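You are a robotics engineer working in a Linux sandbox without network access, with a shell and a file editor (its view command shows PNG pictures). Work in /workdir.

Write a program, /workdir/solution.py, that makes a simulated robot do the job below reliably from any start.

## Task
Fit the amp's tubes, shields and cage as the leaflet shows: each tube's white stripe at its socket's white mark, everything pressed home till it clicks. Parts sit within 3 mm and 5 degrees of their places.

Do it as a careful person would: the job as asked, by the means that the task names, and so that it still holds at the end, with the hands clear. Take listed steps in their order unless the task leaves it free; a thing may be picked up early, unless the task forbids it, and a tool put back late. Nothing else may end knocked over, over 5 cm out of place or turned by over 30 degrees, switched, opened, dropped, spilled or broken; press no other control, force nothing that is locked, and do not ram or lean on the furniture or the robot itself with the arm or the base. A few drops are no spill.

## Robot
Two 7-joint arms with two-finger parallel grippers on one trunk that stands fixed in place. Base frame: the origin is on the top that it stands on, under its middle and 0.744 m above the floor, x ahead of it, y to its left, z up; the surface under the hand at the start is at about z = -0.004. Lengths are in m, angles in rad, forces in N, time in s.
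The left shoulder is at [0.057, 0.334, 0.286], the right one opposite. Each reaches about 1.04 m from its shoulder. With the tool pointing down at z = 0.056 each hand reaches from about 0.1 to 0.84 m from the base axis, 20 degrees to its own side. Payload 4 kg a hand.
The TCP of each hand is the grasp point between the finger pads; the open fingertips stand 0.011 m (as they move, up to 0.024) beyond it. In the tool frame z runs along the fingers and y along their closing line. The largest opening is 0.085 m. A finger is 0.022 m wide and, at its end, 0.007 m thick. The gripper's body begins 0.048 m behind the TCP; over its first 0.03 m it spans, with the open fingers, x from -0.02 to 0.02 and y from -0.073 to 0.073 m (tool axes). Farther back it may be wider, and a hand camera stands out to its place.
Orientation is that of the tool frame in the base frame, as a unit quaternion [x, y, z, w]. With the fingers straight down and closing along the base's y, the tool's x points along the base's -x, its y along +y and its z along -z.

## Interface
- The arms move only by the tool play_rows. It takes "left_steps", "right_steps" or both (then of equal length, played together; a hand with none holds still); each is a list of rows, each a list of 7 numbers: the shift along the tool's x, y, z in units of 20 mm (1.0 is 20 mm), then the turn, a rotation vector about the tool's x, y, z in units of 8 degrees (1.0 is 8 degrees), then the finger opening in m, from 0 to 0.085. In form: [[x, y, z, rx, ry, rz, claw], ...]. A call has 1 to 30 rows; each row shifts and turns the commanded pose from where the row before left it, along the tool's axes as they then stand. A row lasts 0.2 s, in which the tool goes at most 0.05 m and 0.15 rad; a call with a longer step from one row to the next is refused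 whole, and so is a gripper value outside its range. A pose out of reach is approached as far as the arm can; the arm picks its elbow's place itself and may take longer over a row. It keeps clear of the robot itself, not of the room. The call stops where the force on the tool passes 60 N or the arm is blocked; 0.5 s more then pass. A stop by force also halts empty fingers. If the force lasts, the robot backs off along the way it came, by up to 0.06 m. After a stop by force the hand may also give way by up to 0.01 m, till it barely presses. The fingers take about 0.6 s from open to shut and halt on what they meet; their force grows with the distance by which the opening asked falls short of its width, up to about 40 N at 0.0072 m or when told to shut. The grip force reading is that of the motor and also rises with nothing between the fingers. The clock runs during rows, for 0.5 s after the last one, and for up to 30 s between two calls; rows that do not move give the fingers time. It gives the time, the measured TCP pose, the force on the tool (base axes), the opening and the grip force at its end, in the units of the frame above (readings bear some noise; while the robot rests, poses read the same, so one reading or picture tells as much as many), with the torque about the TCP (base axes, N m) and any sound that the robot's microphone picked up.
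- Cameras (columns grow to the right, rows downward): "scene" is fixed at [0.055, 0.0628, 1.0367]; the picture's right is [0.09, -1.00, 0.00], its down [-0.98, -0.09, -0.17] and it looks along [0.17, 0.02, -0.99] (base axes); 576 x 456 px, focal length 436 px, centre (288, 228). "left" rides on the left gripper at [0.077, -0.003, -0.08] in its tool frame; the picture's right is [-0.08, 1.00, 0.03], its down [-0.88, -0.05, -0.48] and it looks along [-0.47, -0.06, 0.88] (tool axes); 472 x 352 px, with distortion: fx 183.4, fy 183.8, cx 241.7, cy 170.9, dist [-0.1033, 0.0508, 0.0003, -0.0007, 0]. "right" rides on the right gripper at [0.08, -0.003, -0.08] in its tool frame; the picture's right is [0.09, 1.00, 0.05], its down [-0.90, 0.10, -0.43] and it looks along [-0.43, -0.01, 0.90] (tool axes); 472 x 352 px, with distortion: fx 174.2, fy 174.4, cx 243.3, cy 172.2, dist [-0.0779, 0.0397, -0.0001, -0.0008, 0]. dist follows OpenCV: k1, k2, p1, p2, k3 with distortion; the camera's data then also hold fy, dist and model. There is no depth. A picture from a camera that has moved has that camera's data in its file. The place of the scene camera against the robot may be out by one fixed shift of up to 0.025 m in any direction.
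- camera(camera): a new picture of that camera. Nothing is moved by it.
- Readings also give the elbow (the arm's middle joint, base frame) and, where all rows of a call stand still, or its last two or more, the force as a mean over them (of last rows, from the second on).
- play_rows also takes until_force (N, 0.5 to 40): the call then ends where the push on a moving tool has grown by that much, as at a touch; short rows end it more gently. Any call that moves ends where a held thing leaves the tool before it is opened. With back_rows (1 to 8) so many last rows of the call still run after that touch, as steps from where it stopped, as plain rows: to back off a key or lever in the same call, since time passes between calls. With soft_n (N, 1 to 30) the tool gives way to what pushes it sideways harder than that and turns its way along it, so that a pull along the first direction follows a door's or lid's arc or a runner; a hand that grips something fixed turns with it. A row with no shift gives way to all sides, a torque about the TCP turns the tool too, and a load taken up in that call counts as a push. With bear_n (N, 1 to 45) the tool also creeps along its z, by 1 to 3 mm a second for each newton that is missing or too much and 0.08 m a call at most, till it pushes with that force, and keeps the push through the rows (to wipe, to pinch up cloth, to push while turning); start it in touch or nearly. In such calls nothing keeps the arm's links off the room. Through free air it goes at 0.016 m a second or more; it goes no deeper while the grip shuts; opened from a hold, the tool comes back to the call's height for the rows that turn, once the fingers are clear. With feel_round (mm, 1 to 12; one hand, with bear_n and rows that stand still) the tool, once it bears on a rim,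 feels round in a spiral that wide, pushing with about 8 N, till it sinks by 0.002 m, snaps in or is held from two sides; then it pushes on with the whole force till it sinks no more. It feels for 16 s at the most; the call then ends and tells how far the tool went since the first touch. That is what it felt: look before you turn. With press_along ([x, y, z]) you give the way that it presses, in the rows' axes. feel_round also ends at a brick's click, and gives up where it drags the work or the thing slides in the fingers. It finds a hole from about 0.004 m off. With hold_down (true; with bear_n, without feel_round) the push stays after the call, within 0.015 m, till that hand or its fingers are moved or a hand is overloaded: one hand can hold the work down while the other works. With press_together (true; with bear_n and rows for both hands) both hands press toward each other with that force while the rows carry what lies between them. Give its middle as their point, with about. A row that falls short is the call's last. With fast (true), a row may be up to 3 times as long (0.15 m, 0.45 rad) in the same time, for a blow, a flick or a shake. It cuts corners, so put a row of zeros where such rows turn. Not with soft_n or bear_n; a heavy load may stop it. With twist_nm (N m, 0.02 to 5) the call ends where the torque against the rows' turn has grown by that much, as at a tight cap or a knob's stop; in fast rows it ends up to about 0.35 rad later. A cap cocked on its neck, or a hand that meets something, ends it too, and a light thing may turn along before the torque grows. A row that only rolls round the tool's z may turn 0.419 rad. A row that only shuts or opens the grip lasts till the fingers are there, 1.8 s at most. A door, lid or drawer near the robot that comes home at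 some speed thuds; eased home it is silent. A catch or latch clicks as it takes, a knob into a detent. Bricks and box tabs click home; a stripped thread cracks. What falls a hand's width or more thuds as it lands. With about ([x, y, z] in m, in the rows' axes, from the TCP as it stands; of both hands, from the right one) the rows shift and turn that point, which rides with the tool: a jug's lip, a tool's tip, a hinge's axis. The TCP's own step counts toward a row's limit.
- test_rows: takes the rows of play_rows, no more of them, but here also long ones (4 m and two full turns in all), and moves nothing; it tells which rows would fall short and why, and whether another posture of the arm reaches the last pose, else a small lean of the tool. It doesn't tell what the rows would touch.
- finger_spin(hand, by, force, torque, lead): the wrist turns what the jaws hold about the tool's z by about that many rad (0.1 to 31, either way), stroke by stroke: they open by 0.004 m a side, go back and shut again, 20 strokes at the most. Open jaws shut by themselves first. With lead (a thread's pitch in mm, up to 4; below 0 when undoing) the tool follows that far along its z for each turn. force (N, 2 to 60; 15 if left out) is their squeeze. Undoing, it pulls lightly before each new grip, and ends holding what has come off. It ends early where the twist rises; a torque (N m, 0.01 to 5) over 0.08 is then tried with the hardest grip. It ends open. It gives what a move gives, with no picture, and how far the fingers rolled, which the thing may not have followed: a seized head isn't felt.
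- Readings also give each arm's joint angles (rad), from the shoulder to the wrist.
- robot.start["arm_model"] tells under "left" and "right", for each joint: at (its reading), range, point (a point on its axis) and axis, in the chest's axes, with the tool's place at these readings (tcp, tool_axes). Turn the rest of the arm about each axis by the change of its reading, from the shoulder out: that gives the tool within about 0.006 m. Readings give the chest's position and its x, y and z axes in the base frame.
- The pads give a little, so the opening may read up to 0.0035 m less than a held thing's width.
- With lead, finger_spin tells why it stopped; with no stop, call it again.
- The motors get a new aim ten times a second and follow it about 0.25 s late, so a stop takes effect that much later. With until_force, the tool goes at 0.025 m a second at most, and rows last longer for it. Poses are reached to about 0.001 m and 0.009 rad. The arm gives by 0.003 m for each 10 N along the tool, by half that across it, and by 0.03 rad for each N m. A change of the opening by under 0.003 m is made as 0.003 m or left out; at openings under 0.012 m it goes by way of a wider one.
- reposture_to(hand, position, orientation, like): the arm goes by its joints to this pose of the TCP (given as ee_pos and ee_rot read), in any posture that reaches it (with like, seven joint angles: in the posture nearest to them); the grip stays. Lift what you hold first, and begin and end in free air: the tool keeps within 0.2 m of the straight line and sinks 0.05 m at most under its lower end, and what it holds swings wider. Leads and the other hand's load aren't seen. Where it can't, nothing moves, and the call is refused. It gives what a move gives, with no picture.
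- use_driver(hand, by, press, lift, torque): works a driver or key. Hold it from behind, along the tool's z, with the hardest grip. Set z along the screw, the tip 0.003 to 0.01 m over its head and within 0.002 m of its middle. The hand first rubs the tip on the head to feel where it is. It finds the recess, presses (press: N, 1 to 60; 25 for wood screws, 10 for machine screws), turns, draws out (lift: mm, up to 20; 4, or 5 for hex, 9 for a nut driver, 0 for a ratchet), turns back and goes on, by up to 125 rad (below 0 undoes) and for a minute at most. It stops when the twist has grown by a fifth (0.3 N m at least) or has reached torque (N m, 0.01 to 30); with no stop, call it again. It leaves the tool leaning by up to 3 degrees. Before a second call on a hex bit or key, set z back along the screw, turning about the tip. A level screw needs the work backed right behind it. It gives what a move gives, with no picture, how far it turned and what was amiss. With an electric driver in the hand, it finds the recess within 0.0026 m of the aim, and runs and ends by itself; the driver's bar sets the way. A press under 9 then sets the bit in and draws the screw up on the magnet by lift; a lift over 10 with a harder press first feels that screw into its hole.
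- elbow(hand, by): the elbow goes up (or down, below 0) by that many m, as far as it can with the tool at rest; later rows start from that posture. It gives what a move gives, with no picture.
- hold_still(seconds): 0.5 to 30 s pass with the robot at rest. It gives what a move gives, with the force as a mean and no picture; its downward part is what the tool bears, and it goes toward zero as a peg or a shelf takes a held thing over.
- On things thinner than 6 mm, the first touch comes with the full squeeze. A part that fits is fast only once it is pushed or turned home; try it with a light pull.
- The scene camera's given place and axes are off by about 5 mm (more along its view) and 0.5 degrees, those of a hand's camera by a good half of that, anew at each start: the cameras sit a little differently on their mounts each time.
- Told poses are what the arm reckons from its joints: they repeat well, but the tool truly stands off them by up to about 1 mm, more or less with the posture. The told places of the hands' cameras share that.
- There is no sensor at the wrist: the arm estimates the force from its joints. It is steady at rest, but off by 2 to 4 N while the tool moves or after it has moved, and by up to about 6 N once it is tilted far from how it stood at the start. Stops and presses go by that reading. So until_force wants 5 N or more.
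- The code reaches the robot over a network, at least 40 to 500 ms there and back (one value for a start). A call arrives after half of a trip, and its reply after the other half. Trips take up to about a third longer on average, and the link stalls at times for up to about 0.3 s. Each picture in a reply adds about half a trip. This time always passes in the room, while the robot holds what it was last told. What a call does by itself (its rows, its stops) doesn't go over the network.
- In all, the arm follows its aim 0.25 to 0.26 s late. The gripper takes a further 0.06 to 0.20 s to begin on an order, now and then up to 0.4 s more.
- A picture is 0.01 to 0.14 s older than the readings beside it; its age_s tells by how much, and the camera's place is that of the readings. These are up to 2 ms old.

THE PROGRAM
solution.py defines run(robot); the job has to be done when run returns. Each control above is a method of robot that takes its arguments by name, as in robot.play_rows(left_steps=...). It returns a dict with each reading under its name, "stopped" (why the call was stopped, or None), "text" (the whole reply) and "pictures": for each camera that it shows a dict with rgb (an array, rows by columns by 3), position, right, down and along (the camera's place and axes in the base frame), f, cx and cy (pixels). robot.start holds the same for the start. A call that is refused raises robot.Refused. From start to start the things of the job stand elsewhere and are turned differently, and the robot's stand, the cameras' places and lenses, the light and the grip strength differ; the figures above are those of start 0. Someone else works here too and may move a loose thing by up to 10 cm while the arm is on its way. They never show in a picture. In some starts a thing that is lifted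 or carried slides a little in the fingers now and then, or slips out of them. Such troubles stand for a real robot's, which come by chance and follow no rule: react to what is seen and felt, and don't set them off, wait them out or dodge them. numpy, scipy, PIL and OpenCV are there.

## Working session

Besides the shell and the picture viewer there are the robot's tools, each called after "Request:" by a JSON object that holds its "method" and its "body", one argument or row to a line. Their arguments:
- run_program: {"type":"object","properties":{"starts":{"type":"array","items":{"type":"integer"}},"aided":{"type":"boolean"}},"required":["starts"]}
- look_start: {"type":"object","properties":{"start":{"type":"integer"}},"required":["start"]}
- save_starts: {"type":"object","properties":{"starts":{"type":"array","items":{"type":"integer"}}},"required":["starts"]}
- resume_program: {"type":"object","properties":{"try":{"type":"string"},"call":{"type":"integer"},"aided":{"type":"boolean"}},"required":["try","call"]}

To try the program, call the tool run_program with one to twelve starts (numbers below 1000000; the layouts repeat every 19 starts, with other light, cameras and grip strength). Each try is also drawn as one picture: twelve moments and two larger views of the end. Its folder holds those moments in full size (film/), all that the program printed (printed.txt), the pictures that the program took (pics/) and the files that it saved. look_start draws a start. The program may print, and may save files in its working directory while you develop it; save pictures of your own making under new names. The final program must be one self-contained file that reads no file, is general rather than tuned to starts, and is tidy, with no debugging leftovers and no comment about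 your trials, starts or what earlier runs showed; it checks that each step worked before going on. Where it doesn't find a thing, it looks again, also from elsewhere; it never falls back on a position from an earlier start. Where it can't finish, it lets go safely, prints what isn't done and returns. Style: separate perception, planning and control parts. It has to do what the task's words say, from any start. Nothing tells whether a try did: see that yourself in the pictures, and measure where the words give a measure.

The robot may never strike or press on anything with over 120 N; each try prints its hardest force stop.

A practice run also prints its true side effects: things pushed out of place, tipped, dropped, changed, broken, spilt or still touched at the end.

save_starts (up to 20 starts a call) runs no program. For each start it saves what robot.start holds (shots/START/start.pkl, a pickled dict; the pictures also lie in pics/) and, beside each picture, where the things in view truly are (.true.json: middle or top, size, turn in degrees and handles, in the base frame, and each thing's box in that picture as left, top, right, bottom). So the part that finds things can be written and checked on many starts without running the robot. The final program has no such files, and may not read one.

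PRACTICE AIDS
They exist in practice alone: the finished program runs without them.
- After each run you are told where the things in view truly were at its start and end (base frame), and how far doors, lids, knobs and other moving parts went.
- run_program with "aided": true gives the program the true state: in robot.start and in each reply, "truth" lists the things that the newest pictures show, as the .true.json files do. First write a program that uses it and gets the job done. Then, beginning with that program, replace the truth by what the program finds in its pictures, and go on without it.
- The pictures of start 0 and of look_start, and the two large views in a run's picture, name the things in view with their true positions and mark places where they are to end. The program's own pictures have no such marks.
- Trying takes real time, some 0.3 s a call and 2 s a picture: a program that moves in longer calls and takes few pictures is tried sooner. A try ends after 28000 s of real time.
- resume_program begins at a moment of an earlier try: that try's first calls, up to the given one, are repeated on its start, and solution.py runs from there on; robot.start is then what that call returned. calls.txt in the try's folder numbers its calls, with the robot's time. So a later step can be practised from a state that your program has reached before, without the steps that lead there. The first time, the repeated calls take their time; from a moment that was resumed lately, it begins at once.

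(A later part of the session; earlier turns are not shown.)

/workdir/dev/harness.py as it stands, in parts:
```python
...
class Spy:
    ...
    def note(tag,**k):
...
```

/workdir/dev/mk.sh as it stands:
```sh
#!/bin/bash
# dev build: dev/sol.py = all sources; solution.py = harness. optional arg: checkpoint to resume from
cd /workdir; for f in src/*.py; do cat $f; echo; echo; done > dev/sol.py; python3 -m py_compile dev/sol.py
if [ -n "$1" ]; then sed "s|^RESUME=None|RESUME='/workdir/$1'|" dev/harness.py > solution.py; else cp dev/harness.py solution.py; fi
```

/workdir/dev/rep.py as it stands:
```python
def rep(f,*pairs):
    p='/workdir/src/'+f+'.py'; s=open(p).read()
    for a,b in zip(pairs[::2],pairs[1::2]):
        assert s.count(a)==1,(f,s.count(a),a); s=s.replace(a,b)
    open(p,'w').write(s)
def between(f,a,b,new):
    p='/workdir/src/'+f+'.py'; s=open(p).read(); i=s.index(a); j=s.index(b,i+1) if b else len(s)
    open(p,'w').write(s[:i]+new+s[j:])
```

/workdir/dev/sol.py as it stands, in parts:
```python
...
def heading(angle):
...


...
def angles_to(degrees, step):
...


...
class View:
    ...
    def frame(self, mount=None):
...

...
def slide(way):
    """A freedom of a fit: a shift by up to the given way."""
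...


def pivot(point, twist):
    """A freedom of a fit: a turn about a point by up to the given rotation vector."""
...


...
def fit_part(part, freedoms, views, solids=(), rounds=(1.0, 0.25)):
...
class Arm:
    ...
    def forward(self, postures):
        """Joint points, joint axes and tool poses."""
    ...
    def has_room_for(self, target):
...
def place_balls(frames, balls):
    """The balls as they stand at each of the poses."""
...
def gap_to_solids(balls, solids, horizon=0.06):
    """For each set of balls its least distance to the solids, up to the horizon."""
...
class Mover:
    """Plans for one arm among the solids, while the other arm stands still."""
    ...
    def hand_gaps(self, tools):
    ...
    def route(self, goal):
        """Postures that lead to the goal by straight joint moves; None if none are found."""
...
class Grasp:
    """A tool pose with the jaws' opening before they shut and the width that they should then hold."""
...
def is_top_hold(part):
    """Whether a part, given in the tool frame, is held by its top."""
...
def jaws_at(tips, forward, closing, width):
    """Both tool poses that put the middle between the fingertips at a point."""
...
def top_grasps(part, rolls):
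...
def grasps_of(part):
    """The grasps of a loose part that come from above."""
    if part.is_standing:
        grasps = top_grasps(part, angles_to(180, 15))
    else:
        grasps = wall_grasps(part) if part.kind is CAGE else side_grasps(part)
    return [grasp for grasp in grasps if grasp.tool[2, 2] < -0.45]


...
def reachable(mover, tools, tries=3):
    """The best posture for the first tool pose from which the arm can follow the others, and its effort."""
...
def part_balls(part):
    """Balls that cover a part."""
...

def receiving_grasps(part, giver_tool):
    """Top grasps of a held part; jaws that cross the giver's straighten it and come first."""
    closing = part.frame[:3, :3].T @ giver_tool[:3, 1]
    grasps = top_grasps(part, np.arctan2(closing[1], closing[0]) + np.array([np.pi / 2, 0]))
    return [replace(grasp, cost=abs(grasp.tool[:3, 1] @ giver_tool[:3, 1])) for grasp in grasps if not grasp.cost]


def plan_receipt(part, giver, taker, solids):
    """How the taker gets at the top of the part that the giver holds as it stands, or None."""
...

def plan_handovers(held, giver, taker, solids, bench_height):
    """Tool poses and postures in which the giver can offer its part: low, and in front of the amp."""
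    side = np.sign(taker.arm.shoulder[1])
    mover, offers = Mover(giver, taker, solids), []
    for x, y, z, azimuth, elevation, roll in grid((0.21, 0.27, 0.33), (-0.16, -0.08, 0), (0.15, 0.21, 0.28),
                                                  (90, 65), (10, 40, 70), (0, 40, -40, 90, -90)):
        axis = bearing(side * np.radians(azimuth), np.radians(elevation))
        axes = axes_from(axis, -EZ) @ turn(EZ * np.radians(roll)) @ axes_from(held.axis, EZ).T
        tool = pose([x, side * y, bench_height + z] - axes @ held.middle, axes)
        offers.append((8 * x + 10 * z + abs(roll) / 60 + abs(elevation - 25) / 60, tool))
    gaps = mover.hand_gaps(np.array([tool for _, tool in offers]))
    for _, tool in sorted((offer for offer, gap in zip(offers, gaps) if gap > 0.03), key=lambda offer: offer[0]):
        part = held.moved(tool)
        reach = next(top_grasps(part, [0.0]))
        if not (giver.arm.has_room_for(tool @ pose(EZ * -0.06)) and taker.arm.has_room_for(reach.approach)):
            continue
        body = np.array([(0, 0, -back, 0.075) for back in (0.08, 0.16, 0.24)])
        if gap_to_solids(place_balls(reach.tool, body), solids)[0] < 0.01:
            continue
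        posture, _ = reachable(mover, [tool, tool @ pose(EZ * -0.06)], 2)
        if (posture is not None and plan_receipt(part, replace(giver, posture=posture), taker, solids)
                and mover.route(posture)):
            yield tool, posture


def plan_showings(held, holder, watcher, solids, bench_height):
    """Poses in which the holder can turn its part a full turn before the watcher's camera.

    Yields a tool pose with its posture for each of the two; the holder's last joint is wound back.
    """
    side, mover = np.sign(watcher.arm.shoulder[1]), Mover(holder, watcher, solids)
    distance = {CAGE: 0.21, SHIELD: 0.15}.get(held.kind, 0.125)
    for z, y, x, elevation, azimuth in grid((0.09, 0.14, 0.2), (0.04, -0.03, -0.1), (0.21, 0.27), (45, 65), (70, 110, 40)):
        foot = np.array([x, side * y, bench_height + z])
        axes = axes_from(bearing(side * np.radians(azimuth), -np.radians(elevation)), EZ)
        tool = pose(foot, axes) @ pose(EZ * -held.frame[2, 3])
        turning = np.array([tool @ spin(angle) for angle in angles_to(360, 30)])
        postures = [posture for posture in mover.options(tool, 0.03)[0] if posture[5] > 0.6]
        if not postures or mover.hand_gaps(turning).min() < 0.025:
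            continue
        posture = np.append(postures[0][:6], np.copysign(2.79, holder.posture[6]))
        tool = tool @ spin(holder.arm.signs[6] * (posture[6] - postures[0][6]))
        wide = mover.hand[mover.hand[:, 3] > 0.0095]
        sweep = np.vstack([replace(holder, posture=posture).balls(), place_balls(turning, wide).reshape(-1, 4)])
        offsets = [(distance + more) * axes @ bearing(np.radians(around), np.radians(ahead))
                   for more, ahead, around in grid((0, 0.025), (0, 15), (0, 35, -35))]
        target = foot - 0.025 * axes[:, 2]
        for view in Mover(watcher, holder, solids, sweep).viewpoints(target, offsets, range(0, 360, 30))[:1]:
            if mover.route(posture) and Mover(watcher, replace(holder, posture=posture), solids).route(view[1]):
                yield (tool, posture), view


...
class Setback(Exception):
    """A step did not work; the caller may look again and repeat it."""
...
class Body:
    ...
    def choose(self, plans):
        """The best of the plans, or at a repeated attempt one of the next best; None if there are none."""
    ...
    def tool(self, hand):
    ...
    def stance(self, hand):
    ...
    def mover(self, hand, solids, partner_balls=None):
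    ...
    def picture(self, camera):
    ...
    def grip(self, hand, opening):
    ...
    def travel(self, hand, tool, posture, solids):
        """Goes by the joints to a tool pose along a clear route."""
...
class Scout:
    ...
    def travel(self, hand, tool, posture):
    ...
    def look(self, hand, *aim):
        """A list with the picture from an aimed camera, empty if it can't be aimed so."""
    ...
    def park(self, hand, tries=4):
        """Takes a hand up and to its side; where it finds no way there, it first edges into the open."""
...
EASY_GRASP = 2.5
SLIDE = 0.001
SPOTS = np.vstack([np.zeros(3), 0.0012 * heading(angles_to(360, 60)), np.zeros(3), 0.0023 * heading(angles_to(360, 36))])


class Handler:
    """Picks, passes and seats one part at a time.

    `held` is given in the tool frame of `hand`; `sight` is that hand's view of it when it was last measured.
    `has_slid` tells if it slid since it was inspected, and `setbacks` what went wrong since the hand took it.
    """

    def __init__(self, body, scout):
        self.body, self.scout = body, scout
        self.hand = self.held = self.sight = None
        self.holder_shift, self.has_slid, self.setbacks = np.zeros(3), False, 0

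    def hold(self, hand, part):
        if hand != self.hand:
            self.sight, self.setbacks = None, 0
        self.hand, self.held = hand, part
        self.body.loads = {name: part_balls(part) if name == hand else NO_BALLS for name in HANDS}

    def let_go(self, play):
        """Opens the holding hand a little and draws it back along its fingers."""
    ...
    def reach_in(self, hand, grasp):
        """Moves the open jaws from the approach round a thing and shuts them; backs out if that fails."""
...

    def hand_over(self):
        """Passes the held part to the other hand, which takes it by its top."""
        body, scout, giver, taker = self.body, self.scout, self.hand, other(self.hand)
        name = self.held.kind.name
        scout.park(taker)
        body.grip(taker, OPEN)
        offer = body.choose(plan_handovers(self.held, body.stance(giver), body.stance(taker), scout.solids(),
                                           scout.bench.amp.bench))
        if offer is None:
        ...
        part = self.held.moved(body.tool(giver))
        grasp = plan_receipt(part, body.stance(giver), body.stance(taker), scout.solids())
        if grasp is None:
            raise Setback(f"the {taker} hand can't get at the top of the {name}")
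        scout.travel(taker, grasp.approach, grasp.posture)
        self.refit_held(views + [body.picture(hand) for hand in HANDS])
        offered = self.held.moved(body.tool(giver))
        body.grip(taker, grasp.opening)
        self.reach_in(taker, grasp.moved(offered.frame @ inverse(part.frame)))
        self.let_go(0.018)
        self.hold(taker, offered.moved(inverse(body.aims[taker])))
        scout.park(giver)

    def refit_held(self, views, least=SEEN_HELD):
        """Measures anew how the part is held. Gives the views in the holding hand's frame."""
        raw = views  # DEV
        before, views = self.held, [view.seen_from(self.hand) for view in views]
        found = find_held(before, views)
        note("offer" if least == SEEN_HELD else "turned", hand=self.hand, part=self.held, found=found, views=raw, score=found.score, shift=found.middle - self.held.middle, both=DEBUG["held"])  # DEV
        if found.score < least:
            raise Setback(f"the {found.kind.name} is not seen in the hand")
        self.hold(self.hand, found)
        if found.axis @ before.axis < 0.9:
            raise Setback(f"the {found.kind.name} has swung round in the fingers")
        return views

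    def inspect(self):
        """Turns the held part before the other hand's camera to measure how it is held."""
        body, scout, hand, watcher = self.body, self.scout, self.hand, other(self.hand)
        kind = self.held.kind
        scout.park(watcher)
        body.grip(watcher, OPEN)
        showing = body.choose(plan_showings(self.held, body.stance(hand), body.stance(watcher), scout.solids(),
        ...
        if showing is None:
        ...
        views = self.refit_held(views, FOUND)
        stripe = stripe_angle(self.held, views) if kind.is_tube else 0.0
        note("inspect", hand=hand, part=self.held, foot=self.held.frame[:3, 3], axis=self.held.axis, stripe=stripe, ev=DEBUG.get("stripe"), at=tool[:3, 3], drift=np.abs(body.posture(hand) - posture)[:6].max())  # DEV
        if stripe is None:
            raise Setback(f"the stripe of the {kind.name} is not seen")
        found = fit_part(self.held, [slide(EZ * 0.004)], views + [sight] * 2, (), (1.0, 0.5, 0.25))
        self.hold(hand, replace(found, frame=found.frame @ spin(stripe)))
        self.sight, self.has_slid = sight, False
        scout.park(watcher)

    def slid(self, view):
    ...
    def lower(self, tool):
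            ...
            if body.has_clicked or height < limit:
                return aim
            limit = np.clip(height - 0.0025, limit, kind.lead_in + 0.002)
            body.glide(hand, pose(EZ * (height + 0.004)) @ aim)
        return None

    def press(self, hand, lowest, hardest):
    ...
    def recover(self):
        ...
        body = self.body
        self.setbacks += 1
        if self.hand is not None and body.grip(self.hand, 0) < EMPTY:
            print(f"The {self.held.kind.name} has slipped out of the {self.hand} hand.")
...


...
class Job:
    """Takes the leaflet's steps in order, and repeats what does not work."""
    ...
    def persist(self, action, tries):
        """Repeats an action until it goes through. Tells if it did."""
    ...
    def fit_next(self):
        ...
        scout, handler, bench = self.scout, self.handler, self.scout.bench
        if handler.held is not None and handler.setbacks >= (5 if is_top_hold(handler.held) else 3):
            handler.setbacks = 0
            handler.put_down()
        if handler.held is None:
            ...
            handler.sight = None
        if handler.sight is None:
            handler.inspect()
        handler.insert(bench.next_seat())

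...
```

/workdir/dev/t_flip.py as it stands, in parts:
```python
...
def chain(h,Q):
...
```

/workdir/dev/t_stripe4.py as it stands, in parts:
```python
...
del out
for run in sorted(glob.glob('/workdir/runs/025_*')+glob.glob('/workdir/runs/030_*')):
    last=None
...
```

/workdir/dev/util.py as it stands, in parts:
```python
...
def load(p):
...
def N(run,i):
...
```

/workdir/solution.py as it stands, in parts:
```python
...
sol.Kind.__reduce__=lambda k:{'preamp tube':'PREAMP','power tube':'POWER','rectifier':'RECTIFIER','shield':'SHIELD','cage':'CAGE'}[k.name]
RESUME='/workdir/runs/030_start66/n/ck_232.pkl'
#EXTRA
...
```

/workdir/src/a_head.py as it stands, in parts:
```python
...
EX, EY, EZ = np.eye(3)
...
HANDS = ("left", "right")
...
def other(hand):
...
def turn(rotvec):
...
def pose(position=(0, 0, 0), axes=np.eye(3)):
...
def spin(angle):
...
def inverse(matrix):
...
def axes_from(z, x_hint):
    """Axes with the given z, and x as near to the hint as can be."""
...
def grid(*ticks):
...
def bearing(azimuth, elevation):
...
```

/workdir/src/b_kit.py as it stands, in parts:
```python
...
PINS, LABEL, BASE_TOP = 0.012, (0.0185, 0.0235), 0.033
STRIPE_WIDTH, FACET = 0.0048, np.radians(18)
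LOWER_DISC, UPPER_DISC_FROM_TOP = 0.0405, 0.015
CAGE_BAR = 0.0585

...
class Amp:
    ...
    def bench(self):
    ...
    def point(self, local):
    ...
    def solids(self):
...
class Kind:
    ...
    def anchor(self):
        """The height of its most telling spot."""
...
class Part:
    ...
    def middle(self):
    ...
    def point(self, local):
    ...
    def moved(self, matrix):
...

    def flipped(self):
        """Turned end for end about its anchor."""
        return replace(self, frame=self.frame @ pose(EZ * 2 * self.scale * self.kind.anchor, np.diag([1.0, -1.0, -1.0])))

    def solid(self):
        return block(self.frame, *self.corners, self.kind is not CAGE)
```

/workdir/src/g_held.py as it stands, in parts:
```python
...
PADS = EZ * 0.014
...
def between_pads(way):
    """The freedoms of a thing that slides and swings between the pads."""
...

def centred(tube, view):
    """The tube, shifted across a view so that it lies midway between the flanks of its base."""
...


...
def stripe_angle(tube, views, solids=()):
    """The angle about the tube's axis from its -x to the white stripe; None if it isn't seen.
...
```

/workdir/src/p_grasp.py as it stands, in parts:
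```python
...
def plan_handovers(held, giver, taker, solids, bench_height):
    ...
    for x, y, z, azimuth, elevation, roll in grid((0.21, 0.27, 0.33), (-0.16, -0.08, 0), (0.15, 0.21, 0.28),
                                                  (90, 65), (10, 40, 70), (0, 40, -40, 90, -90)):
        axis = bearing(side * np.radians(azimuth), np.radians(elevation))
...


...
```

```bash
cd /workdir; cat dev/t_meet.py; cat > /tmp/e.py <<'E'
exec(open('/workdir/dev/rep.py').read())
rep('g_held','''def centred(tube, view):''','''def steadied(part, view):
    """A view of a held part, moved along with the part if that had slid elsewhere at the time."""
    view = copy(view)
    view.drift = 0.0
    stayed = fit_part(part, [slide(0.0005 * way) for way in (EX, EY)], [view])
    slid = fit_part(part, between_pads(0.006) + [slide(EY * 0.0005)], [view], (), (1.0, 0.4, 0.15))
    if slid.score > stayed.score + 0.1:
        view.told = part.frame @ inverse(slid.frame) @ view.told
    return view


def centred(tube, view):''')
open('/workdir/src/g_held.py','a').write('''

def off_flats(tube):
    """The angle about a held tube's axis from the nearest flats of its glass to the pads.

    The glass is faceted, with an edge under the stripe. Gripped near edges, it may roll onto flats at any time.
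    """
    return np.arctan2(tube.frame[1, 1], tube.frame[1, 0]) % FACET - FACET / 2
''')
rep('b_kit','''    def flipped(self):
        """Turned end for end about its anchor."""
        return replace(self, frame=self.frame @ pose(EZ * 2 * self.scale * self.kind.anchor, np.diag([1.0, -1.0, -1.0])))
''','''    def flipped(self):
        """Turned end for end about its anchor."""
        return replace(self, frame=self.frame @ pose(EZ * 2 * self.scale * self.kind.anchor, turn(EX * np.pi)))

    def upended(self):
        """Turned end for end about its middle."""
        return replace(self, frame=self.frame @ pose(EZ * self.length, turn(EX * np.pi)))
''')
rep('p_grasp','''        if (posture is not None and plan_receipt(part, replace(giver, posture=posture), taker, solids)
                and mover.route(posture)):
            yield tool, posture
''','''        swung = (held.moved(tool @ expm(pivot(PADS, EY * angle))) for angle in swings)
        if (posture is not None and all(plan_receipt(p, replace(giver, posture=posture), taker, solids) for p in swung)
                and mover.route(posture)):
            yield tool, posture
''','''def plan_handovers(held, giver, taker, solids, bench_height):
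    """Tool poses and postures in which the giver can offer its part: low, and in front of the amp."""
''','''def plan_handovers(held, giver, taker, solids, bench_height, swings):
    """Tool poses and postures in which the giver can offer its part: low, and in front of the amp.

    The taker gets at the part also if that swings between the pads by any of the given angles.
    """
''','''        part = held.moved(tool)
        reach = next(top_grasps(part, [0.0]))
''','''        reach = next(top_grasps(held.moved(tool), [0.0]))
''')
between('t_hands','    def hand_over(self):','    def refit_held','''    def hand_over(self, present=copy, twist=0.0):
        """Passes the held part to the other hand, which takes it with its jaws turned by the twist.

        It takes the end that is the top after `present` has been applied to the part.
        """
        body, scout, giver, taker = self.body, self.scout, self.hand, other(self.hand)
        scout.park(taker)
        body.grip(taker, OPEN)
        offers = partial(plan_handovers, present(self.held), body.stance(giver), body.stance(taker), scout.solids(),
                         scout.bench.amp.bench)
        if (offer := body.choose(chain(offers((0.07, -0.07)), offers((0,))))) is None:
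            raise Setback("the hands find no place to meet")
        scout.travel(giver, *offer)
        part = present(self.held).moved(body.tool(giver))
        round_axis = axes_from(part.axis, body.tool(giver)[:3, 2]) * (0.24 if part.kind is CAGE else 0.17)
        views = []
        for sign in (1, -1):
            bearings = np.radians(grid((35, 50, 65), (60 * sign, 90 * sign, 30 * sign)))
            views += scout.look(taker, part.middle, [round_axis @ bearing(around, up) for up, around in bearings])
        self.refit_held(views + [body.picture(giver)])
        part = self.held.moved(body.tool(giver))
        grasp = plan_receipt(present(part), body.stance(giver), body.stance(taker), scout.solids())
        if grasp is None:
            raise Setback(f"the {taker} hand can't get at the {part.kind.name}")
        scout.travel(taker, grasp.approach, grasp.posture)
        self.refit_held(views + [body.picture(hand) for hand in HANDS])
        offered = self.held.moved(body.tool(giver))
        body.grip(taker, grasp.opening)
        self.reach_in(taker, replace(grasp, tool=offered.frame @ inverse(part.frame) @ grasp.tool @ spin(twist)))
        self.let_go(0.018)
        self.hold(taker, offered.moved(inverse(body.aims[taker])))
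        scout.park(giver)

''')
E
python3 /tmp/e.py; sed -n 1,145p src/a_head.py
```

```text
exec(open('/workdir/dev/util.py').read())
import time
from multiprocessing import Pool
job=pickle.load(open('/workdir/runs/025_start60/n/ck_1231.pkl','rb')) if os.path.exists('/workdir/runs/025_start60/n/ck_1231.pkl') else None
b=job.body; S=job.scout.solids(); amp=job.scout.bench.amp
def one(a):
    kind,scale=a; kind=list(KN.values())[kind]
    part=Part(kind,scale,pose((0.2,0,0.015),axes_from(EX,EZ))); seen=set(); out=[]
    for g in side_grasps(part):
        h=part.moved(inverse(g.tool)); 
        if abs(g.tool[2,1])>1e-6 or g.opening-g.width<.017: continue
        tips=carry(inverse(h.frame),EZ*fingertip(g.width)); pitch=round(np.degrees(np.arcsin(h.axis[2])))
        depth=np.hypot(*tips[:2])/np.cos(np.radians(pitch))
        if depth<.009: continue
        height=round((tips[2]-depth*h.axis[2])/scale*1000); key=(height,pitch,int(h.axis[0]>0))
        giver=replace(b.stance('left'),width=g.width,load=part_balls(h)); taker=b.stance('right')
        gt=giver.arm.forward(giver.posture)[2][0]
        mover=Mover(replace(taker,width=2*h.radius+.022),replace(giver,load=NO_BALLS),[]); mover.columns=[]
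        mover.others=place_balls(gt,replace(giver,load=NO_BALLS).hand())[0]
        gaps=[round(1000*mover.hand_gaps(np.array([r.tool,r.approach])).min()) for r in receiving_grasps(h.moved(gt),gt)]
        out.append((key,gaps))
    return kind.name,scale,out
for name,scale,out in map(one,[(k,s) for k in range(4) for s in (.93,1.07)]):
    print(name,scale,'blocked:',[(k,max(g)) for k,g in sorted(out) if max(g)<=3])
"""Fits a tube amp's tubes, shields and cage with two arms.

A part that lies on the bench is lifted by one hand and passed to the other, which takes it by
its top. The free hand's camera then measures how it is held, and the part is lowered onto its
seat and pressed home.

Sections: geometry, the kit, perception, planning, control, the job.
"""
from contextlib import suppress
from copy import copy
from dataclasses import dataclass, field, replace
from functools import cached_property, lru_cache, partial
from itertools import islice, takewhile

import cv2
import numpy as np
from scipy import ndimage
from scipy.linalg import expm
from scipy.optimize import least_squares
from scipy.spatial.transform import Rotation

# ======================================================================================
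# Geometry
# ======================================================================================

EX, EY, EZ = np.eye(3)
DOWN = np.diag([-1.0, 1.0, -1.0])
HANDS = ("left", "right")
DEBUG = {}  # DEV
note = checkpoint = lambda *a, **k: None  # DEV


def other(hand):
    return "right" if hand == "left" else "left"


def unit(v):
    v = np.asarray(v, float)
    return v / (np.linalg.norm(v, axis=-1, keepdims=True) + 1e-12)


def turn(rotvec):
    return Rotation.from_rotvec(rotvec).as_matrix()


def rotvec(matrix):
    return Rotation.from_matrix(matrix).as_rotvec()


def wrap(angle):
    return (angle + np.pi) % (2 * np.pi) - np.pi


def heading(angle):
    angle = np.asarray(angle, float)
    return np.stack([np.cos(angle), np.sin(angle), np.zeros_like(angle)], -1)


def pose(position=(0, 0, 0), axes=np.eye(3)):
    matrix = np.eye(4)
    matrix[:3, :3], matrix[:3, 3] = axes, position
    return matrix


def spin(angle):
    return pose(axes=turn(EZ * angle))


def inverse(matrix):
    return pose(-matrix[:3, :3].T @ matrix[:3, 3], matrix[:3, :3].T)


def carry(matrix, points):
    return np.asarray(points, float) @ matrix[:3, :3].T + matrix[:3, 3]


def axes_from(z, x_hint):
    """Axes with the given z, and x as near to the hint as can be."""
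    z = unit(z)
    y = np.cross(z, x_hint)
    if np.linalg.norm(y) < 1e-6:
        y = np.cross(z, np.roll(x_hint, 1))
    y = unit(y)
    return np.column_stack([np.cross(y, z), y, z])


def on_level(motion, point):
    """The share of a motion, as it moves a point, that goes along the bench."""
    axes = turn(EZ * rotvec(motion[:3, :3]))
    return pose((carry(motion, point) - axes @ point) * [1, 1, 0], axes)


def grid(*ticks):
    return np.stack(np.meshgrid(*ticks, indexing="ij"), -1).reshape(-1, len(ticks))


def interpolate(start, end, step, swing):
    """Evenly spaced poses after `start` up to `end`, at most a step and a swing apart."""
    shift, twist = end[:3, 3] - start[:3, 3], rotvec(start[:3, :3].T @ end[:3, :3])
    count = max(1, int(np.ceil(max(np.linalg.norm(shift) / step, np.linalg.norm(twist) / swing))))
    return [pose(start[:3, 3] + shift * share, start[:3, :3] @ turn(twist * share))
            for share in np.arange(1, count + 1) / count]


def angles_to(degrees, step):
    return np.radians(np.arange(0, degrees, step))


def bearing(azimuth, elevation):
    return np.cos(elevation) * heading(azimuth) + np.sin(elevation) * EZ


@dataclass
class Solid:
    """A box, or a cylinder along its z, given by its middle's pose and its half sizes."""
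    frame: np.ndarray
    half: np.ndarray
    is_round: bool = False

    def distance(self, points):
        local = (points - self.frame[:3, 3]) @ self.frame[:3, :3]
        if self.is_round:
            over = np.stack([np.hypot(local[..., 0], local[..., 1]) - self.half[0],
                             np.abs(local[..., 2]) - self.half[2]], -1)
        else:
            over = np.abs(local) - self.half
        return np.sqrt((np.maximum(over, 0) ** 2).sum(-1)) + np.minimum(over.max(-1), 0)

    def hides(self, eye, points):
        """Whether the lines from the eye to the points pass through the solid."""
        start = carry(inverse(self.frame), eye)
        run = carry(inverse(self.frame), points) - start + 1e-12
        ends = np.stack([(-self.half - start) / run, (self.half - start) / run])
        enter, leave = ends.min(0).max(-1), ends.max(0).min(-1)
        if self.is_round:
            square = (run[..., :2] ** 2).sum(-1)
            middle = -(run[..., :2] @ start[:2]) / square
            chord = np.sqrt(np.maximum(middle ** 2 - (start[:2] @ start[:2] - self.half[0] ** 2) / square, 0))
            enter, leave = np.maximum(enter, middle - chord), np.minimum(leave, middle + chord)
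        return np.maximum(enter, 0) < np.minimum(leave, 1)


def block(frame, low, high, is_round=False):
    low, high = np.asarray(low, float), np.asarray(high, float)
    return Solid(frame @ pose((low + high) / 2), (high - low) / 2, is_round)
```

```bash
cd /workdir; cat > /tmp/e.py <<'E'
exec(open('/workdir/dev/rep.py').read())
rep('a_head','from itertools import islice, takewhile','from itertools import chain, islice, takewhile')
rep('t_hands','''        stripe = stripe_angle(self.held, views) if kind.is_tube else 0.0
''','''        stripe = stripe_angle(self.held, [steadied(self.held, view) for view in views]) if kind.is_tube else 0.0
''')
E
python3 /tmp/e.py; cat > /tmp/a.py <<'E'
exec(open('/workdir/dev/util.py').read())
import time
k=N('030_start44',392); print(k['views'][0].tools[k['hand']][:3,2],k['part'].axis)
for run,ck in (('030_start66',232),('030_start65',215),('030_start39',202)):
    j=pickle.load(open(f'/workdir/runs/{run}/n/ck_{ck}.pkl','rb')); b=j.body; S=j.scout.solids(); amp=j.scout.bench.amp
    park={}
    for h in HANDS:
        m=b.mover(h,S); place=np.array([0.38, 0.4 if h == "left" else -0.4, 0.36])
        park[h]=min((reachable(m,[pose(place,DOWN)@spin(a)]) for a in angles_to(360,90)),key=lambda o:o[1])[0]
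    for kind in (PREAMP,RECTIFIER,SHIELD,CAGE):
      for h in HANDS:
        p=Part(kind,amp.scale,pose()); g=next(top_grasps(p,[0.3])); held=p.moved(inverse(g.tool))
        t=time.time()
        G=replace(b.stance(h),posture=park[h],width=g.width,load=part_balls(held)); T=replace(b.stance(other(h)),posture=park[other(h)])
        o=next(plan_handovers(held.upended(),G,T,S,amp.bench,(0.07,-0.07)),None)
        print(run,kind.name,h,o and (o[0][:3,3],o[0][:3,2]),round(time.time()-t,1))
    break
E
python3 /tmp/a.py
```

```text
[-0.4554  0.8895  0.0367] [-0.7071 -0.      0.7071]
030_start66 preamp tube left None 0.5
030_start66 preamp tube right None 0.4
030_start66 rectifier left None 0.4
030_start66 rectifier right None 0.4
030_start66 shield left None 0.4
030_start66 shield right None 0.5
030_start66 cage left None 0.4
030_start66 cage right None 0.4
```

```bash
cd /workdir; sed -i 's/(90, 65), (10, 40, 70), (0, 40, -40, 90, -90)):/(90, 65), (0, 10, 40, 70), (0, 40, -40, 90, -90)):/' src/p_grasp.py; sed -i 's/^    break//; s/for kind in (PREAMP,RECTIFIER,SHIELD,CAGE)/for kind in (PREAMP,SHIELD,CAGE)/; s/o\[0\]\[:3,2\])/o[0][:3,2],o[0][:3,0],o[1].round(1))/' /tmp/a.py; python3 /tmp/a.py
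```

```text
[-0.4554  0.8895  0.0367] [-0.7071 -0.      0.7071]
030_start66 preamp tube left (array([0.33  , 0.1918, 0.2082]), array([ 0., -1.,  0.]), array([ 1.,  0., -0.]), array([-0.6,  1. ,  0. ,  2.3, -1. ,  1.5,  1.7])) 1.0
030_start66 preamp tube right None 0.9
030_start66 shield left (array([0.33  , 0.1936, 0.2082]), array([ 0., -1.,  0.]), array([ 1.,  0., -0.]), array([-0.6,  1. ,  0. ,  2.3, -1. ,  1.5,  1.6])) 0.9
030_start66 shield right None 0.9
030_start66 cage left None 0.8
030_start66 cage right None 0.7
030_start65 preamp tube left (array([0.33  , 0.1895, 0.2082]), array([ 0., -1.,  0.]), array([ 1.,  0., -0.]), array([-1.1,  1.2, -0.8,  2.2, -0.7,  1. ,  1.2])) 0.8
030_start65 preamp tube right None 1.0
030_start65 shield left (array([0.33  , 0.1913, 0.2082]), array([ 0., -1.,  0.]), array([ 1.,  0., -0.]), array([-1.1,  1.2, -0.8,  2.2, -0.7,  1. ,  1.2])) 0.8
030_start65 shield right None 1.1
030_start65 cage left None 0.8
030_start65 cage right None 0.7
030_start39 preamp tube left (array([0.33  , 0.0327, 0.206 ]), array([ 0., -1.,  0.]), array([ 1.,  0., -0.]), array([-0.4,  1.1, -0.5,  2.4, -1.5,  1.1,  1.8])) 1.0
030_start39 preamp tube right (array([ 0.33  , -0.0327,  0.206 ]), array([-0.,  1.,  0.]), array([-1., -0., -0.]), array([-0. ,  1. ,  0. ,  2.4, -1.5,  1.6, -1.3])) 0.6
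030_start39 shield left None 0.9
030_start39 shield right (array([ 0.33  , -0.0345,  0.206 ]), array([-0.,  1.,  0.]), array([-1., -0., -0.]), array([-0.1,  1. ,  0. ,  2.4, -1.5,  1.6, -1.3])) 0.6
030_start39 cage left (array([0.33  , 0.0468, 0.206 ]), array([ 0., -1., -0.]), array([ 1.,  0., -0.]), array([-0.5,  1.1, -0.5,  2.4, -1.5,  1.1,  1.8])) 0.8
030_start39 cage right (array([ 0.33  , -0.0468,  0.206 ]), array([-0.,  1., -0.]), array([-1., -0., -0.]), array([-0.1,  1. ,  0. ,  2.4, -1.5,  1.5, -1.3])) 0.5
```

```bash
cd /workdir; cat > /tmp/e.py <<'E'
exec(open('/workdir/dev/rep.py').read())
rep('b_kit','''
    def upended(self):
        """Turned end for end about its middle."""
        return replace(self, frame=self.frame @ pose(EZ * self.length, turn(EX * np.pi)))
''','''
    def spun(self, angle):
        return replace(self, frame=self.frame @ spin(angle))
''')
between('p_grasp','def receiving_grasps','def plan_showings','''def base_grasps(tube):
    """Grasps from above across a tube's base, with the pads on flats."""
    width, ways = 2 * tube.radius, heading(np.arange(FACET / 2, 2 * np.pi, FACET)) @ tube.frame[:3, :3].T
    for across in sorted(ways, key=lambda way: way[2])[:5:2]:
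        tips = tube.point(EZ * tube.kind.anchor) + 0.01 * across
        for tool in jaws_at(tips, across, np.cross(across, tube.axis), width):
            yield Grasp(tool, width + 0.018, width, float(tool[:3, 0] @ tube.axis > 0))


def receiving_grasps(part, giver_tool):
    """Grasps of a held part's top, or of its base if the top is taken.

    Jaws that cross the giver's straighten the part and come first.
    """
    if is_top_hold(part.moved(inverse(giver_tool))):
        return list(base_grasps(part))
    closing = part.frame[:3, :3].T @ giver_tool[:3, 1]
    grasps = top_grasps(part, np.arctan2(closing[1], closing[0]) + np.array([np.pi / 2, 0]))
    return [replace(grasp, cost=abs(grasp.tool[:3, 1] @ giver_tool[:3, 1])) for grasp in grasps if not grasp.cost]


def plan_receipt(part, giver, taker, solids):
    """How the taker gets at the part that the giver holds as it stands, or None."""
    giver_tool = giver.arm.forward(giver.posture)[2][0]
    mover = Mover(replace(taker, width=2 * part.radius + 0.022), replace(giver, load=NO_BALLS), solids)
    found = []
    for grasp in receiving_grasps(part, giver_tool):
        if mover.hand_gaps(np.array([grasp.tool, grasp.approach])).min() > 0.002:
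            posture, effort = reachable(mover, [grasp.approach, grasp.tool], 2)
            if posture is not None:
                found.append(replace(grasp, cost=grasp.cost + 0.3 * effort, posture=posture))
    return min(found, key=lambda grasp: grasp.cost, default=None)


def plan_handovers(held, giver, taker, solids, bench_height, swings):
    """Tool poses and postures in which the giver can offer its part: low, and in front of the amp.

    The taker gets at the part also if that swings between the pads by any of the given angles.
    """
    top_hand, downward = (giver, EX) if is_top_hold(held) else (taker, EZ)
    side, mover, offers = np.sign(top_hand.arm.shoulder[1]), Mover(giver, taker, solids), []
    for x, y, z, azimuth, elevation, roll in grid((0.21, 0.27, 0.33), (-0.16, -0.08, 0), (0.15, 0.21, 0.28),
                                                  (90, 65), (10, 40, 70), (0, 40, -40, 90, -90)):
        axis = bearing(side * np.radians(azimuth), np.radians(elevation))
        axes = axes_from(axis, -EZ) @ turn(EZ * np.radians(roll)) @ axes_from(held.axis, downward).T
        tool = pose([x, side * y, bench_height + z] - axes @ held.middle, axes)
        offers.append((8 * x + 10 * z + abs(roll) / 60 + abs(elevation - 25) / 60, tool))
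    gaps = mover.hand_gaps(np.array([tool for _, tool in offers]))
    for _, tool in sorted((offer for offer, gap in zip(offers, gaps) if gap > 0.03), key=lambda offer: offer[0]):
        reach = receiving_grasps(held.moved(tool), tool)[0]
        if not (giver.arm.has_room_for(tool @ pose(EZ * -0.06)) and taker.arm.has_room_for(reach.approach)):
            continue
        body = np.array([(0, 0, -back, 0.075) for back in (0.08, 0.16, 0.24)])
        if gap_to_solids(place_balls(reach.tool, body), solids)[0] < 0.01:
            continue
        posture, _ = reachable(mover, [tool, tool @ pose(EZ * -0.06)], 2)
        swung = (held.moved(tool @ expm(pivot(PADS, EY * angle))) for angle in swings)
        if (posture is not None and all(plan_receipt(p, replace(giver, posture=posture), taker, solids) for p in swung)
                and mover.route(posture)):
            yield tool, posture


''')
rep('t_hands','''    def hand_over(self, present=copy, twist=0.0):
        """Passes the held part to the other hand, which takes it with its jaws turned by the twist.

        It takes the end that is the top after `present` has been applied to the part.
        """
        body, scout, giver, taker = self.body, self.scout, self.hand, other(self.hand)
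''','''    def hand_over(self):
        """Passes the held part to the other hand, which takes it by its free end."""
        body, scout, giver, taker = self.body, self.scout, self.hand, other(self.hand)
        self.sight = None
''','partial(plan_handovers, present(self.held),','partial(plan_handovers, self.held,',
'''        part = present(self.held).moved(body.tool(giver))
        round_axis = axes_from(part.axis, body.tool(giver)[:3, 2]) * (0.24 if part.kind is CAGE else 0.17)
''','''        part = self.held.moved(body.tool(giver))
        way_in = receiving_grasps(part, body.tool(giver))[0].tool[:3, 2]
        round_axis = axes_from(-way_in, body.tool(giver)[:3, 2]) * (0.24 if part.kind is CAGE else 0.17)
''','plan_receipt(present(part),','plan_receipt(part,',
'replace(grasp, tool=offered.frame @ inverse(part.frame) @ grasp.tool @ spin(twist))','grasp.moved(offered.frame @ inverse(part.frame))',
'''        """Turns the held part before the other hand's camera to measure how it is held."""
''','''        """Turns the held part before the other hand's camera to measure how it is held.

        Tells if it can be trusted to keep its turn between the pads.
        """
''','''        found = fit_part(self.held, [slide(EZ * 0.004)], views + [sight] * 2, (), (1.0, 0.5, 0.25))
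        self.hold(hand, replace(found, frame=found.frame @ spin(stripe)))
        self.sight, self.has_slid = sight, False
        scout.park(watcher)
''','''        found = fit_part(self.held, [slide(EZ * 0.004)], views + [sight] * 2, (), (1.0, 0.5, 0.25)).spun(stripe)
        may_roll = off_flats(found) if kind.is_tube else 0.0
        note("flats", off=np.degrees(may_roll), stripes=DEBUG.get("stripes")) if kind.is_tube else None  # DEV
        self.hold(hand, found.spun(np.clip(may_roll, -SAFE_ROLL, SAFE_ROLL) / 2))
        self.sight, self.has_slid = sight, False
        scout.park(watcher)
        return abs(may_roll) < SAFE_ROLL
''','''SLIDE = 0.001
SPOTS = np.vstack([np.zeros(3), 0.0012 * heading(angles_to(360, 60)), np.zeros(3), 0.0023 * heading(angles_to(360, 36))])
''','''SLIDE, SAFE_ROLL = 0.001, np.radians(4.5)
SPOTS = np.vstack([np.zeros(3), 0.0012 * heading(angles_to(360, 60)),
                   np.zeros(3), 0.0023 * heading(angles_to(360, 36))])
''','''    `has_slid` tells if it slid since it was inspected, and `setbacks` what went wrong since the hand took it.
''','''    `has_slid` tells if it slid since it was inspected. After `patience` more setbacks it is put down and taken anew.
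''','self.holder_shift, self.has_slid, self.setbacks =','self.holder_shift, self.has_slid, self.patience =',
'self.sight, self.setbacks = None, 0','self.sight, self.patience = None, 5 if hand and is_top_hold(part) else 3',
'        self.setbacks += 1\n','        self.patience -= 1\n',
'''                return aim
            limit =''','''                return aim
            if height > 0.025:
                self.patience -= 2
                break
            limit =''')
rep('u_job','''        if handler.held is not None and handler.setbacks >= (5 if is_top_hold(handler.held) else 3):
            handler.setbacks = 0
''','''        if handler.held is not None and handler.patience <= 0:
            handler.patience = 3
''','''        if handler.sight is None:
            handler.inspect()
''','''        if handler.sight is None and not handler.inspect() and self.body.attempt < 6:
            handler.regrip()
''')
rep('t_hands','''    def refit_held(self''','''    def regrip(self):
        """Takes the held tube anew, by its flats, while the other hand holds it."""
        self.hand_over()
        self.hand_over()
        self.inspect()

    def refit_held(self''')
E
python3 /tmp/e.py; cat > /tmp/a.py <<'E'
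exec(open('/workdir/dev/util.py').read())
import time
for f in sorted(glob.glob('/workdir/runs/030_*')):
    ck=sorted(int(p.split('_')[-1][:-4]) for p in glob.glob(f+'/n/ck_*'))[7]
    j=pickle.load(open(f'{f}/n/ck_{ck}.pkl','rb')); b=j.body; S=j.scout.solids(); amp=j.scout.bench.amp
    park={}
    for h in HANDS:
        m=b.mover(h,S); place=np.array([0.38, 0.4 if h == "left" else -0.4, 0.36])
        park[h]=min((reachable(m,[pose(place,DOWN)@spin(a)]) for a in angles_to(360,90)),key=lambda o:o[1])[0]
    for kind in (PREAMP,RECTIFIER):
      s=''
      for h in HANDS:
        p=Part(kind,amp.scale,pose()); g=next(top_grasps(p,[0.3])); held=p.moved(inverse(g.tool))
        t=time.time()
        G=replace(b.stance(h),posture=park[h],width=g.width,load=part_balls(held)); T=replace(b.stance(other(h)),posture=park[other(h)],width=.085,load=NO_BALLS)
        o=next(plan_handovers(held,G,T,S,amp.bench,(0.07,-0.07)),None)
        if o:
            w=held.moved(o[0]); r=plan_receipt(w,replace(G,posture=o[1]),T,S)
            gap=Mover(replace(T,width=r.opening),replace(G,posture=o[1],load=NO_BALLS),S).hand_gaps(r.tool[None])
        s+=f" {h[0]} {o and (w.middle.round(2),w.axis.round(1),gap.round(3))} {time.time()-t:.1f}".replace('array','')
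      print(f[-2:],kind.name[:3],s)
E
python3 /tmp/a.py
```

```text
39 pre  l (([ 0.21, -0.08,  0.21]), ([0.4, 0.9, 0.2]), ([0.012])) 0.3 r (([0.21, 0.16, 0.15]), ([ 0. , -0.8,  0.6]), ([0.012])) 0.3
39 rec  l (([ 0.21, -0.08,  0.21]), ([0.4, 0.9, 0.2]), ([0.037])) 0.2 r (([0.21, 0.16, 0.15]), ([ 0. , -0.8,  0.6]), ([0.036])) 0.3
42 pre  l (([0.21, 0.  , 0.21]), ([0.4, 0.9, 0.2]), ([0.011])) 0.2 r (([0.21, 0.16, 0.15]), ([ 0. , -0.8,  0.6]), ([0.011])) 0.3
42 rec  l (([0.21, 0.  , 0.21]), ([0.4, 0.9, 0.2]), ([0.034])) 0.2 r (([0.21, 0.16, 0.15]), ([ 0. , -0.8,  0.6]), ([0.025])) 0.3
44 pre  l (([ 0.21, -0.16,  0.15]), ([0. , 0.8, 0.6]), ([0.016])) 0.3 r (([0.21, 0.16, 0.15]), ([ 0. , -0.8,  0.6]), ([0.013])) 0.5
44 rec  l (([ 0.21, -0.  ,  0.21]), ([0.4, 0.9, 0.2]), ([0.038])) 0.2 r (([0.21, 0.16, 0.15]), ([ 0. , -0.8,  0.6]), ([0.037])) 0.5
55 pre  l (([ 0.21, -0.16,  0.2 ]), ([0. , 0.8, 0.6]), ([0.013])) 0.6 r (([0.21, 0.16, 0.14]), ([ 0. , -0.8,  0.6]), ([0.01])) 0.3
55 rec  l (([ 0.21, -0.  ,  0.2 ]), ([0.4, 0.9, 0.2]), ([0.032])) 0.2 r (([0.21, 0.16, 0.14]), ([ 0. , -0.8,  0.6]), ([0.032])) 0.3
56 pre  l (([ 0.21, -0.16,  0.2 ]), ([0. , 0.8, 0.6]), ([0.017])) 0.4 r (([0.21, 0.16, 0.14]), ([ 0. , -0.8,  0.6]), ([0.014])) 0.3
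56 rec  l (([ 0.21, -0.16,  0.2 ]), ([0. , 0.8, 0.6]), ([0.039])) 0.4 r (([0.21, 0.16, 0.14]), ([ 0. , -0.8,  0.6]), ([0.039])) 0.3
58 pre  l (([ 0.21, -0.16,  0.21]), ([0.4, 0.9, 0.2]), ([0.012])) 0.3 r (([0.21, 0.16, 0.15]), ([ 0. , -0.8,  0.6]), ([0.012])) 0.3
58 rec  l (([ 0.21, -0.08,  0.21]), ([0.4, 0.9, 0.2]), ([0.036])) 0.3 r (([0.21, 0.16, 0.15]), ([ 0. , -0.8,  0.6]), ([0.036])) 0.3
62 pre  l (([ 0.21, -0.16,  0.2 ]), ([0. , 0.8, 0.6]), ([0.014])) 0.4 r (([0.21, 0.16, 0.14]), ([ 0. , -0.8,  0.6]), ([0.011])) 0.3
62 rec  l (([ 0.21, -0.16,  0.2 ]), ([0. , 0.8, 0.6]), ([0.034])) 0.4 r (([0.21, 0.16, 0.14]), ([ 0. , -0.8,  0.6]), ([0.034])) 0.3
64 pre  l (([ 0.21, -0.  ,  0.2 ]), ([0.4, 0.9, 0.2]), ([0.012])) 0.3 r (([0.21, 0.16, 0.14]), ([ 0. , -0.8,  0.6]), ([0.012])) 0.3
64 rec  l (([0.21, 0.  , 0.2 ]), ([0.4, 0.9, 0.2]), ([0.037])) 0.2 r (([0.27, 0.16, 0.14]), ([ 0. , -0.8,  0.6]), ([0.037])) 0.3
65 pre  l (([ 0.21, -0.08,  0.21]), ([0.4, 0.9, 0.2]), ([0.008])) 0.2 r (([0.21, 0.16, 0.15]), ([ 0. , -0.8,  0.6]), ([0.008])) 0.3
65 rec  l (([ 0.21, -0.08,  0.21]), ([0.4, 0.9, 0.2]), ([0.03])) 0.2 r (([0.21, 0.16, 0.15]), ([ 0. , -0.8,  0.6]), ([0.03])) 0.3
66 pre  l (([ 0.21, -0.08,  0.21]), ([0.4, 0.9, 0.2]), ([0.011])) 0.3 r (([0.21, 0.16, 0.15]), ([ 0. , -0.8,  0.6]), ([0.011])) 0.3
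66 rec  l (([ 0.21, -0.08,  0.21]), ([0.4, 0.9, 0.2]), ([0.035])) 0.2 r (([0.21, 0.16, 0.15]), ([ 0. , -0.8,  0.6]), ([0.035])) 0.3
67 pre  l (([ 0.21, -0.16,  0.2 ]), ([0.4, 0.9, 0.2]), ([0.011])) 0.3 r (([0.21, 0.16, 0.14]), ([ 0. , -0.8,  0.6]), ([0.011])) 0.3
67 rec  l (([ 0.27, -0.16,  0.14]), ([0. , 0.8, 0.6]), ([0.035])) 0.3 r (([0.21, 0.16, 0.14]), ([ 0. , -0.8,  0.6]), ([0.034])) 0.4
68 pre  l (([ 0.21, -0.16,  0.2 ]), ([0. , 0.8, 0.6]), ([0.016])) 0.4 r (([0.21, 0.16, 0.14]), ([ 0. , -0.8,  0.6]), ([0.013])) 0.3
68 rec  l (([ 0.21, -0.16,  0.2 ]), ([0. , 0.8, 0.6]), ([0.037])) 0.3 r (([0.21, 0.16, 0.14]), ([ 0. , -0.8,  0.6]), ([0.037])) 0.3
```

```bash
cd /workdir; cat > /tmp/e.py <<'E'
exec(open('/workdir/dev/rep.py').read())
rep('b_kit','''STRIPE_WIDTH, FACET = 0.0048, np.radians(18)
''','''STRIPE_WIDTH, FACET = 0.0048, np.radians(18)
FLATS = np.arange(FACET / 2, 2 * np.pi, FACET)
''')
rep('p_grasp','heading(np.arange(FACET / 2, 2 * np.pi, FACET))','heading(FLATS)','top_grasps(part, angles_to(180, 15))','top_grasps(part, FLATS[FLATS < np.pi])')
E
python3 /tmp/e.py; cat > dev/extra_x.py <<'E'
_ins=sol.Handler.inspect
sol.Handler.inspect=lambda h:_ins(h) and False
def work(j):
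    for i in range(2):
        j.persist(j.fit_next,16); j.steps.pop(0); j.persist(j.verify,3)
sol.Job.work=work
E
dev/mk.sh runs/030_start66/n/ck_232.pkl; sed -i -e '/^#EXTRA/r dev/extra_x.py' -e 's/^        for a in job.body.arms.*/        job.handler.patience=0/' solution.py
```

```text
(no output)
```

Request:
{"method": "resume_program", "body": {
  "try": "030_start66",
  "call": 232,
  "aided": true
}}

```text
start 66: the program ran to its end; ended at 1411 s after 378 calls; force stops 0; side effects: none; picture: runs/032_start66/film.png
truly, at the start (base frame, m): preamp tube middle [0.244, 0.241, 0.012], turned -5.0 degrees; preamp tube middle [0.487, 0.264, 0.012], turned -129.0 degrees; power tube middle [0.387, 0.295, 0.013], turned 67.0 degrees; rectifier tube middle [0.318, 0.191, 0.014], turned 111.0 degrees; tube shield middle [0.16, -0.181, 0.017], turned -105.0 degrees; tube shield middle [0.275, -0.209, 0.017], turned 98.0 degrees; tube cage middle [0.407, -0.286, 0.024], turned 164.0 degrees; amp chassis middle [0.37, 0.003, 0.062], turned -96.0 degrees; leaflet middle [0.617, -0.014, 0.126], turned -96.0 degrees; tube holder middle [0.383, 0.241, 0.009], turned -103.0 degrees; black tone knob middle [0.492, 0.322, 0.005], turned -117.0 degrees; gold volume knob middle [0.413, 0.368, 0.005], turned -105.0 degrees; black tone knob middle [0.349, 0.398, 0.005], turned -106.0 degrees
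truly, at the end (base frame, m): preamp tube middle [0.353, 0.113, 0.097], turned -96.0 degrees; preamp tube middle [0.347, 0.05, 0.097], turned -96.0 degrees; power tube middle [0.338, -0.029, 0.106], turned -96.0 degrees; rectifier tube middle [0.318, 0.191, 0.014], turned 111.0 degrees; tube shield middle [0.16, -0.181, 0.017], turned -105.0 degrees; tube shield middle [0.275, -0.209, 0.017], turned 98.0 degrees; tube cage middle [0.407, -0.286, 0.024], turned 164.0 degrees; amp chassis middle [0.369, 0.003, 0.062], turned -96.0 degrees; tube holder middle [0.383, 0.241, 0.009], turned -103.0 degrees; leaflet middle [0.617, -0.014, 0.126], turned -96.0 degrees; black tone knob middle [0.349, 0.398, 0.005], turned -106.0 degrees; soapbar pickup middle [0.41, 0.467, 0.012], turned 2.0 degrees; gold volume knob middle [0.413, 0.368, 0.005], turned -105.0 degrees; soapbar pickup middle [0.324, 0.482, 0.012], turned -2.0 degrees; soapbar pickup middle [0.509, 0.445, 0.012], turned -4.0 degrees; black tone knob middle [0.492, 0.322, 0.005], turned -117.0 degrees
```

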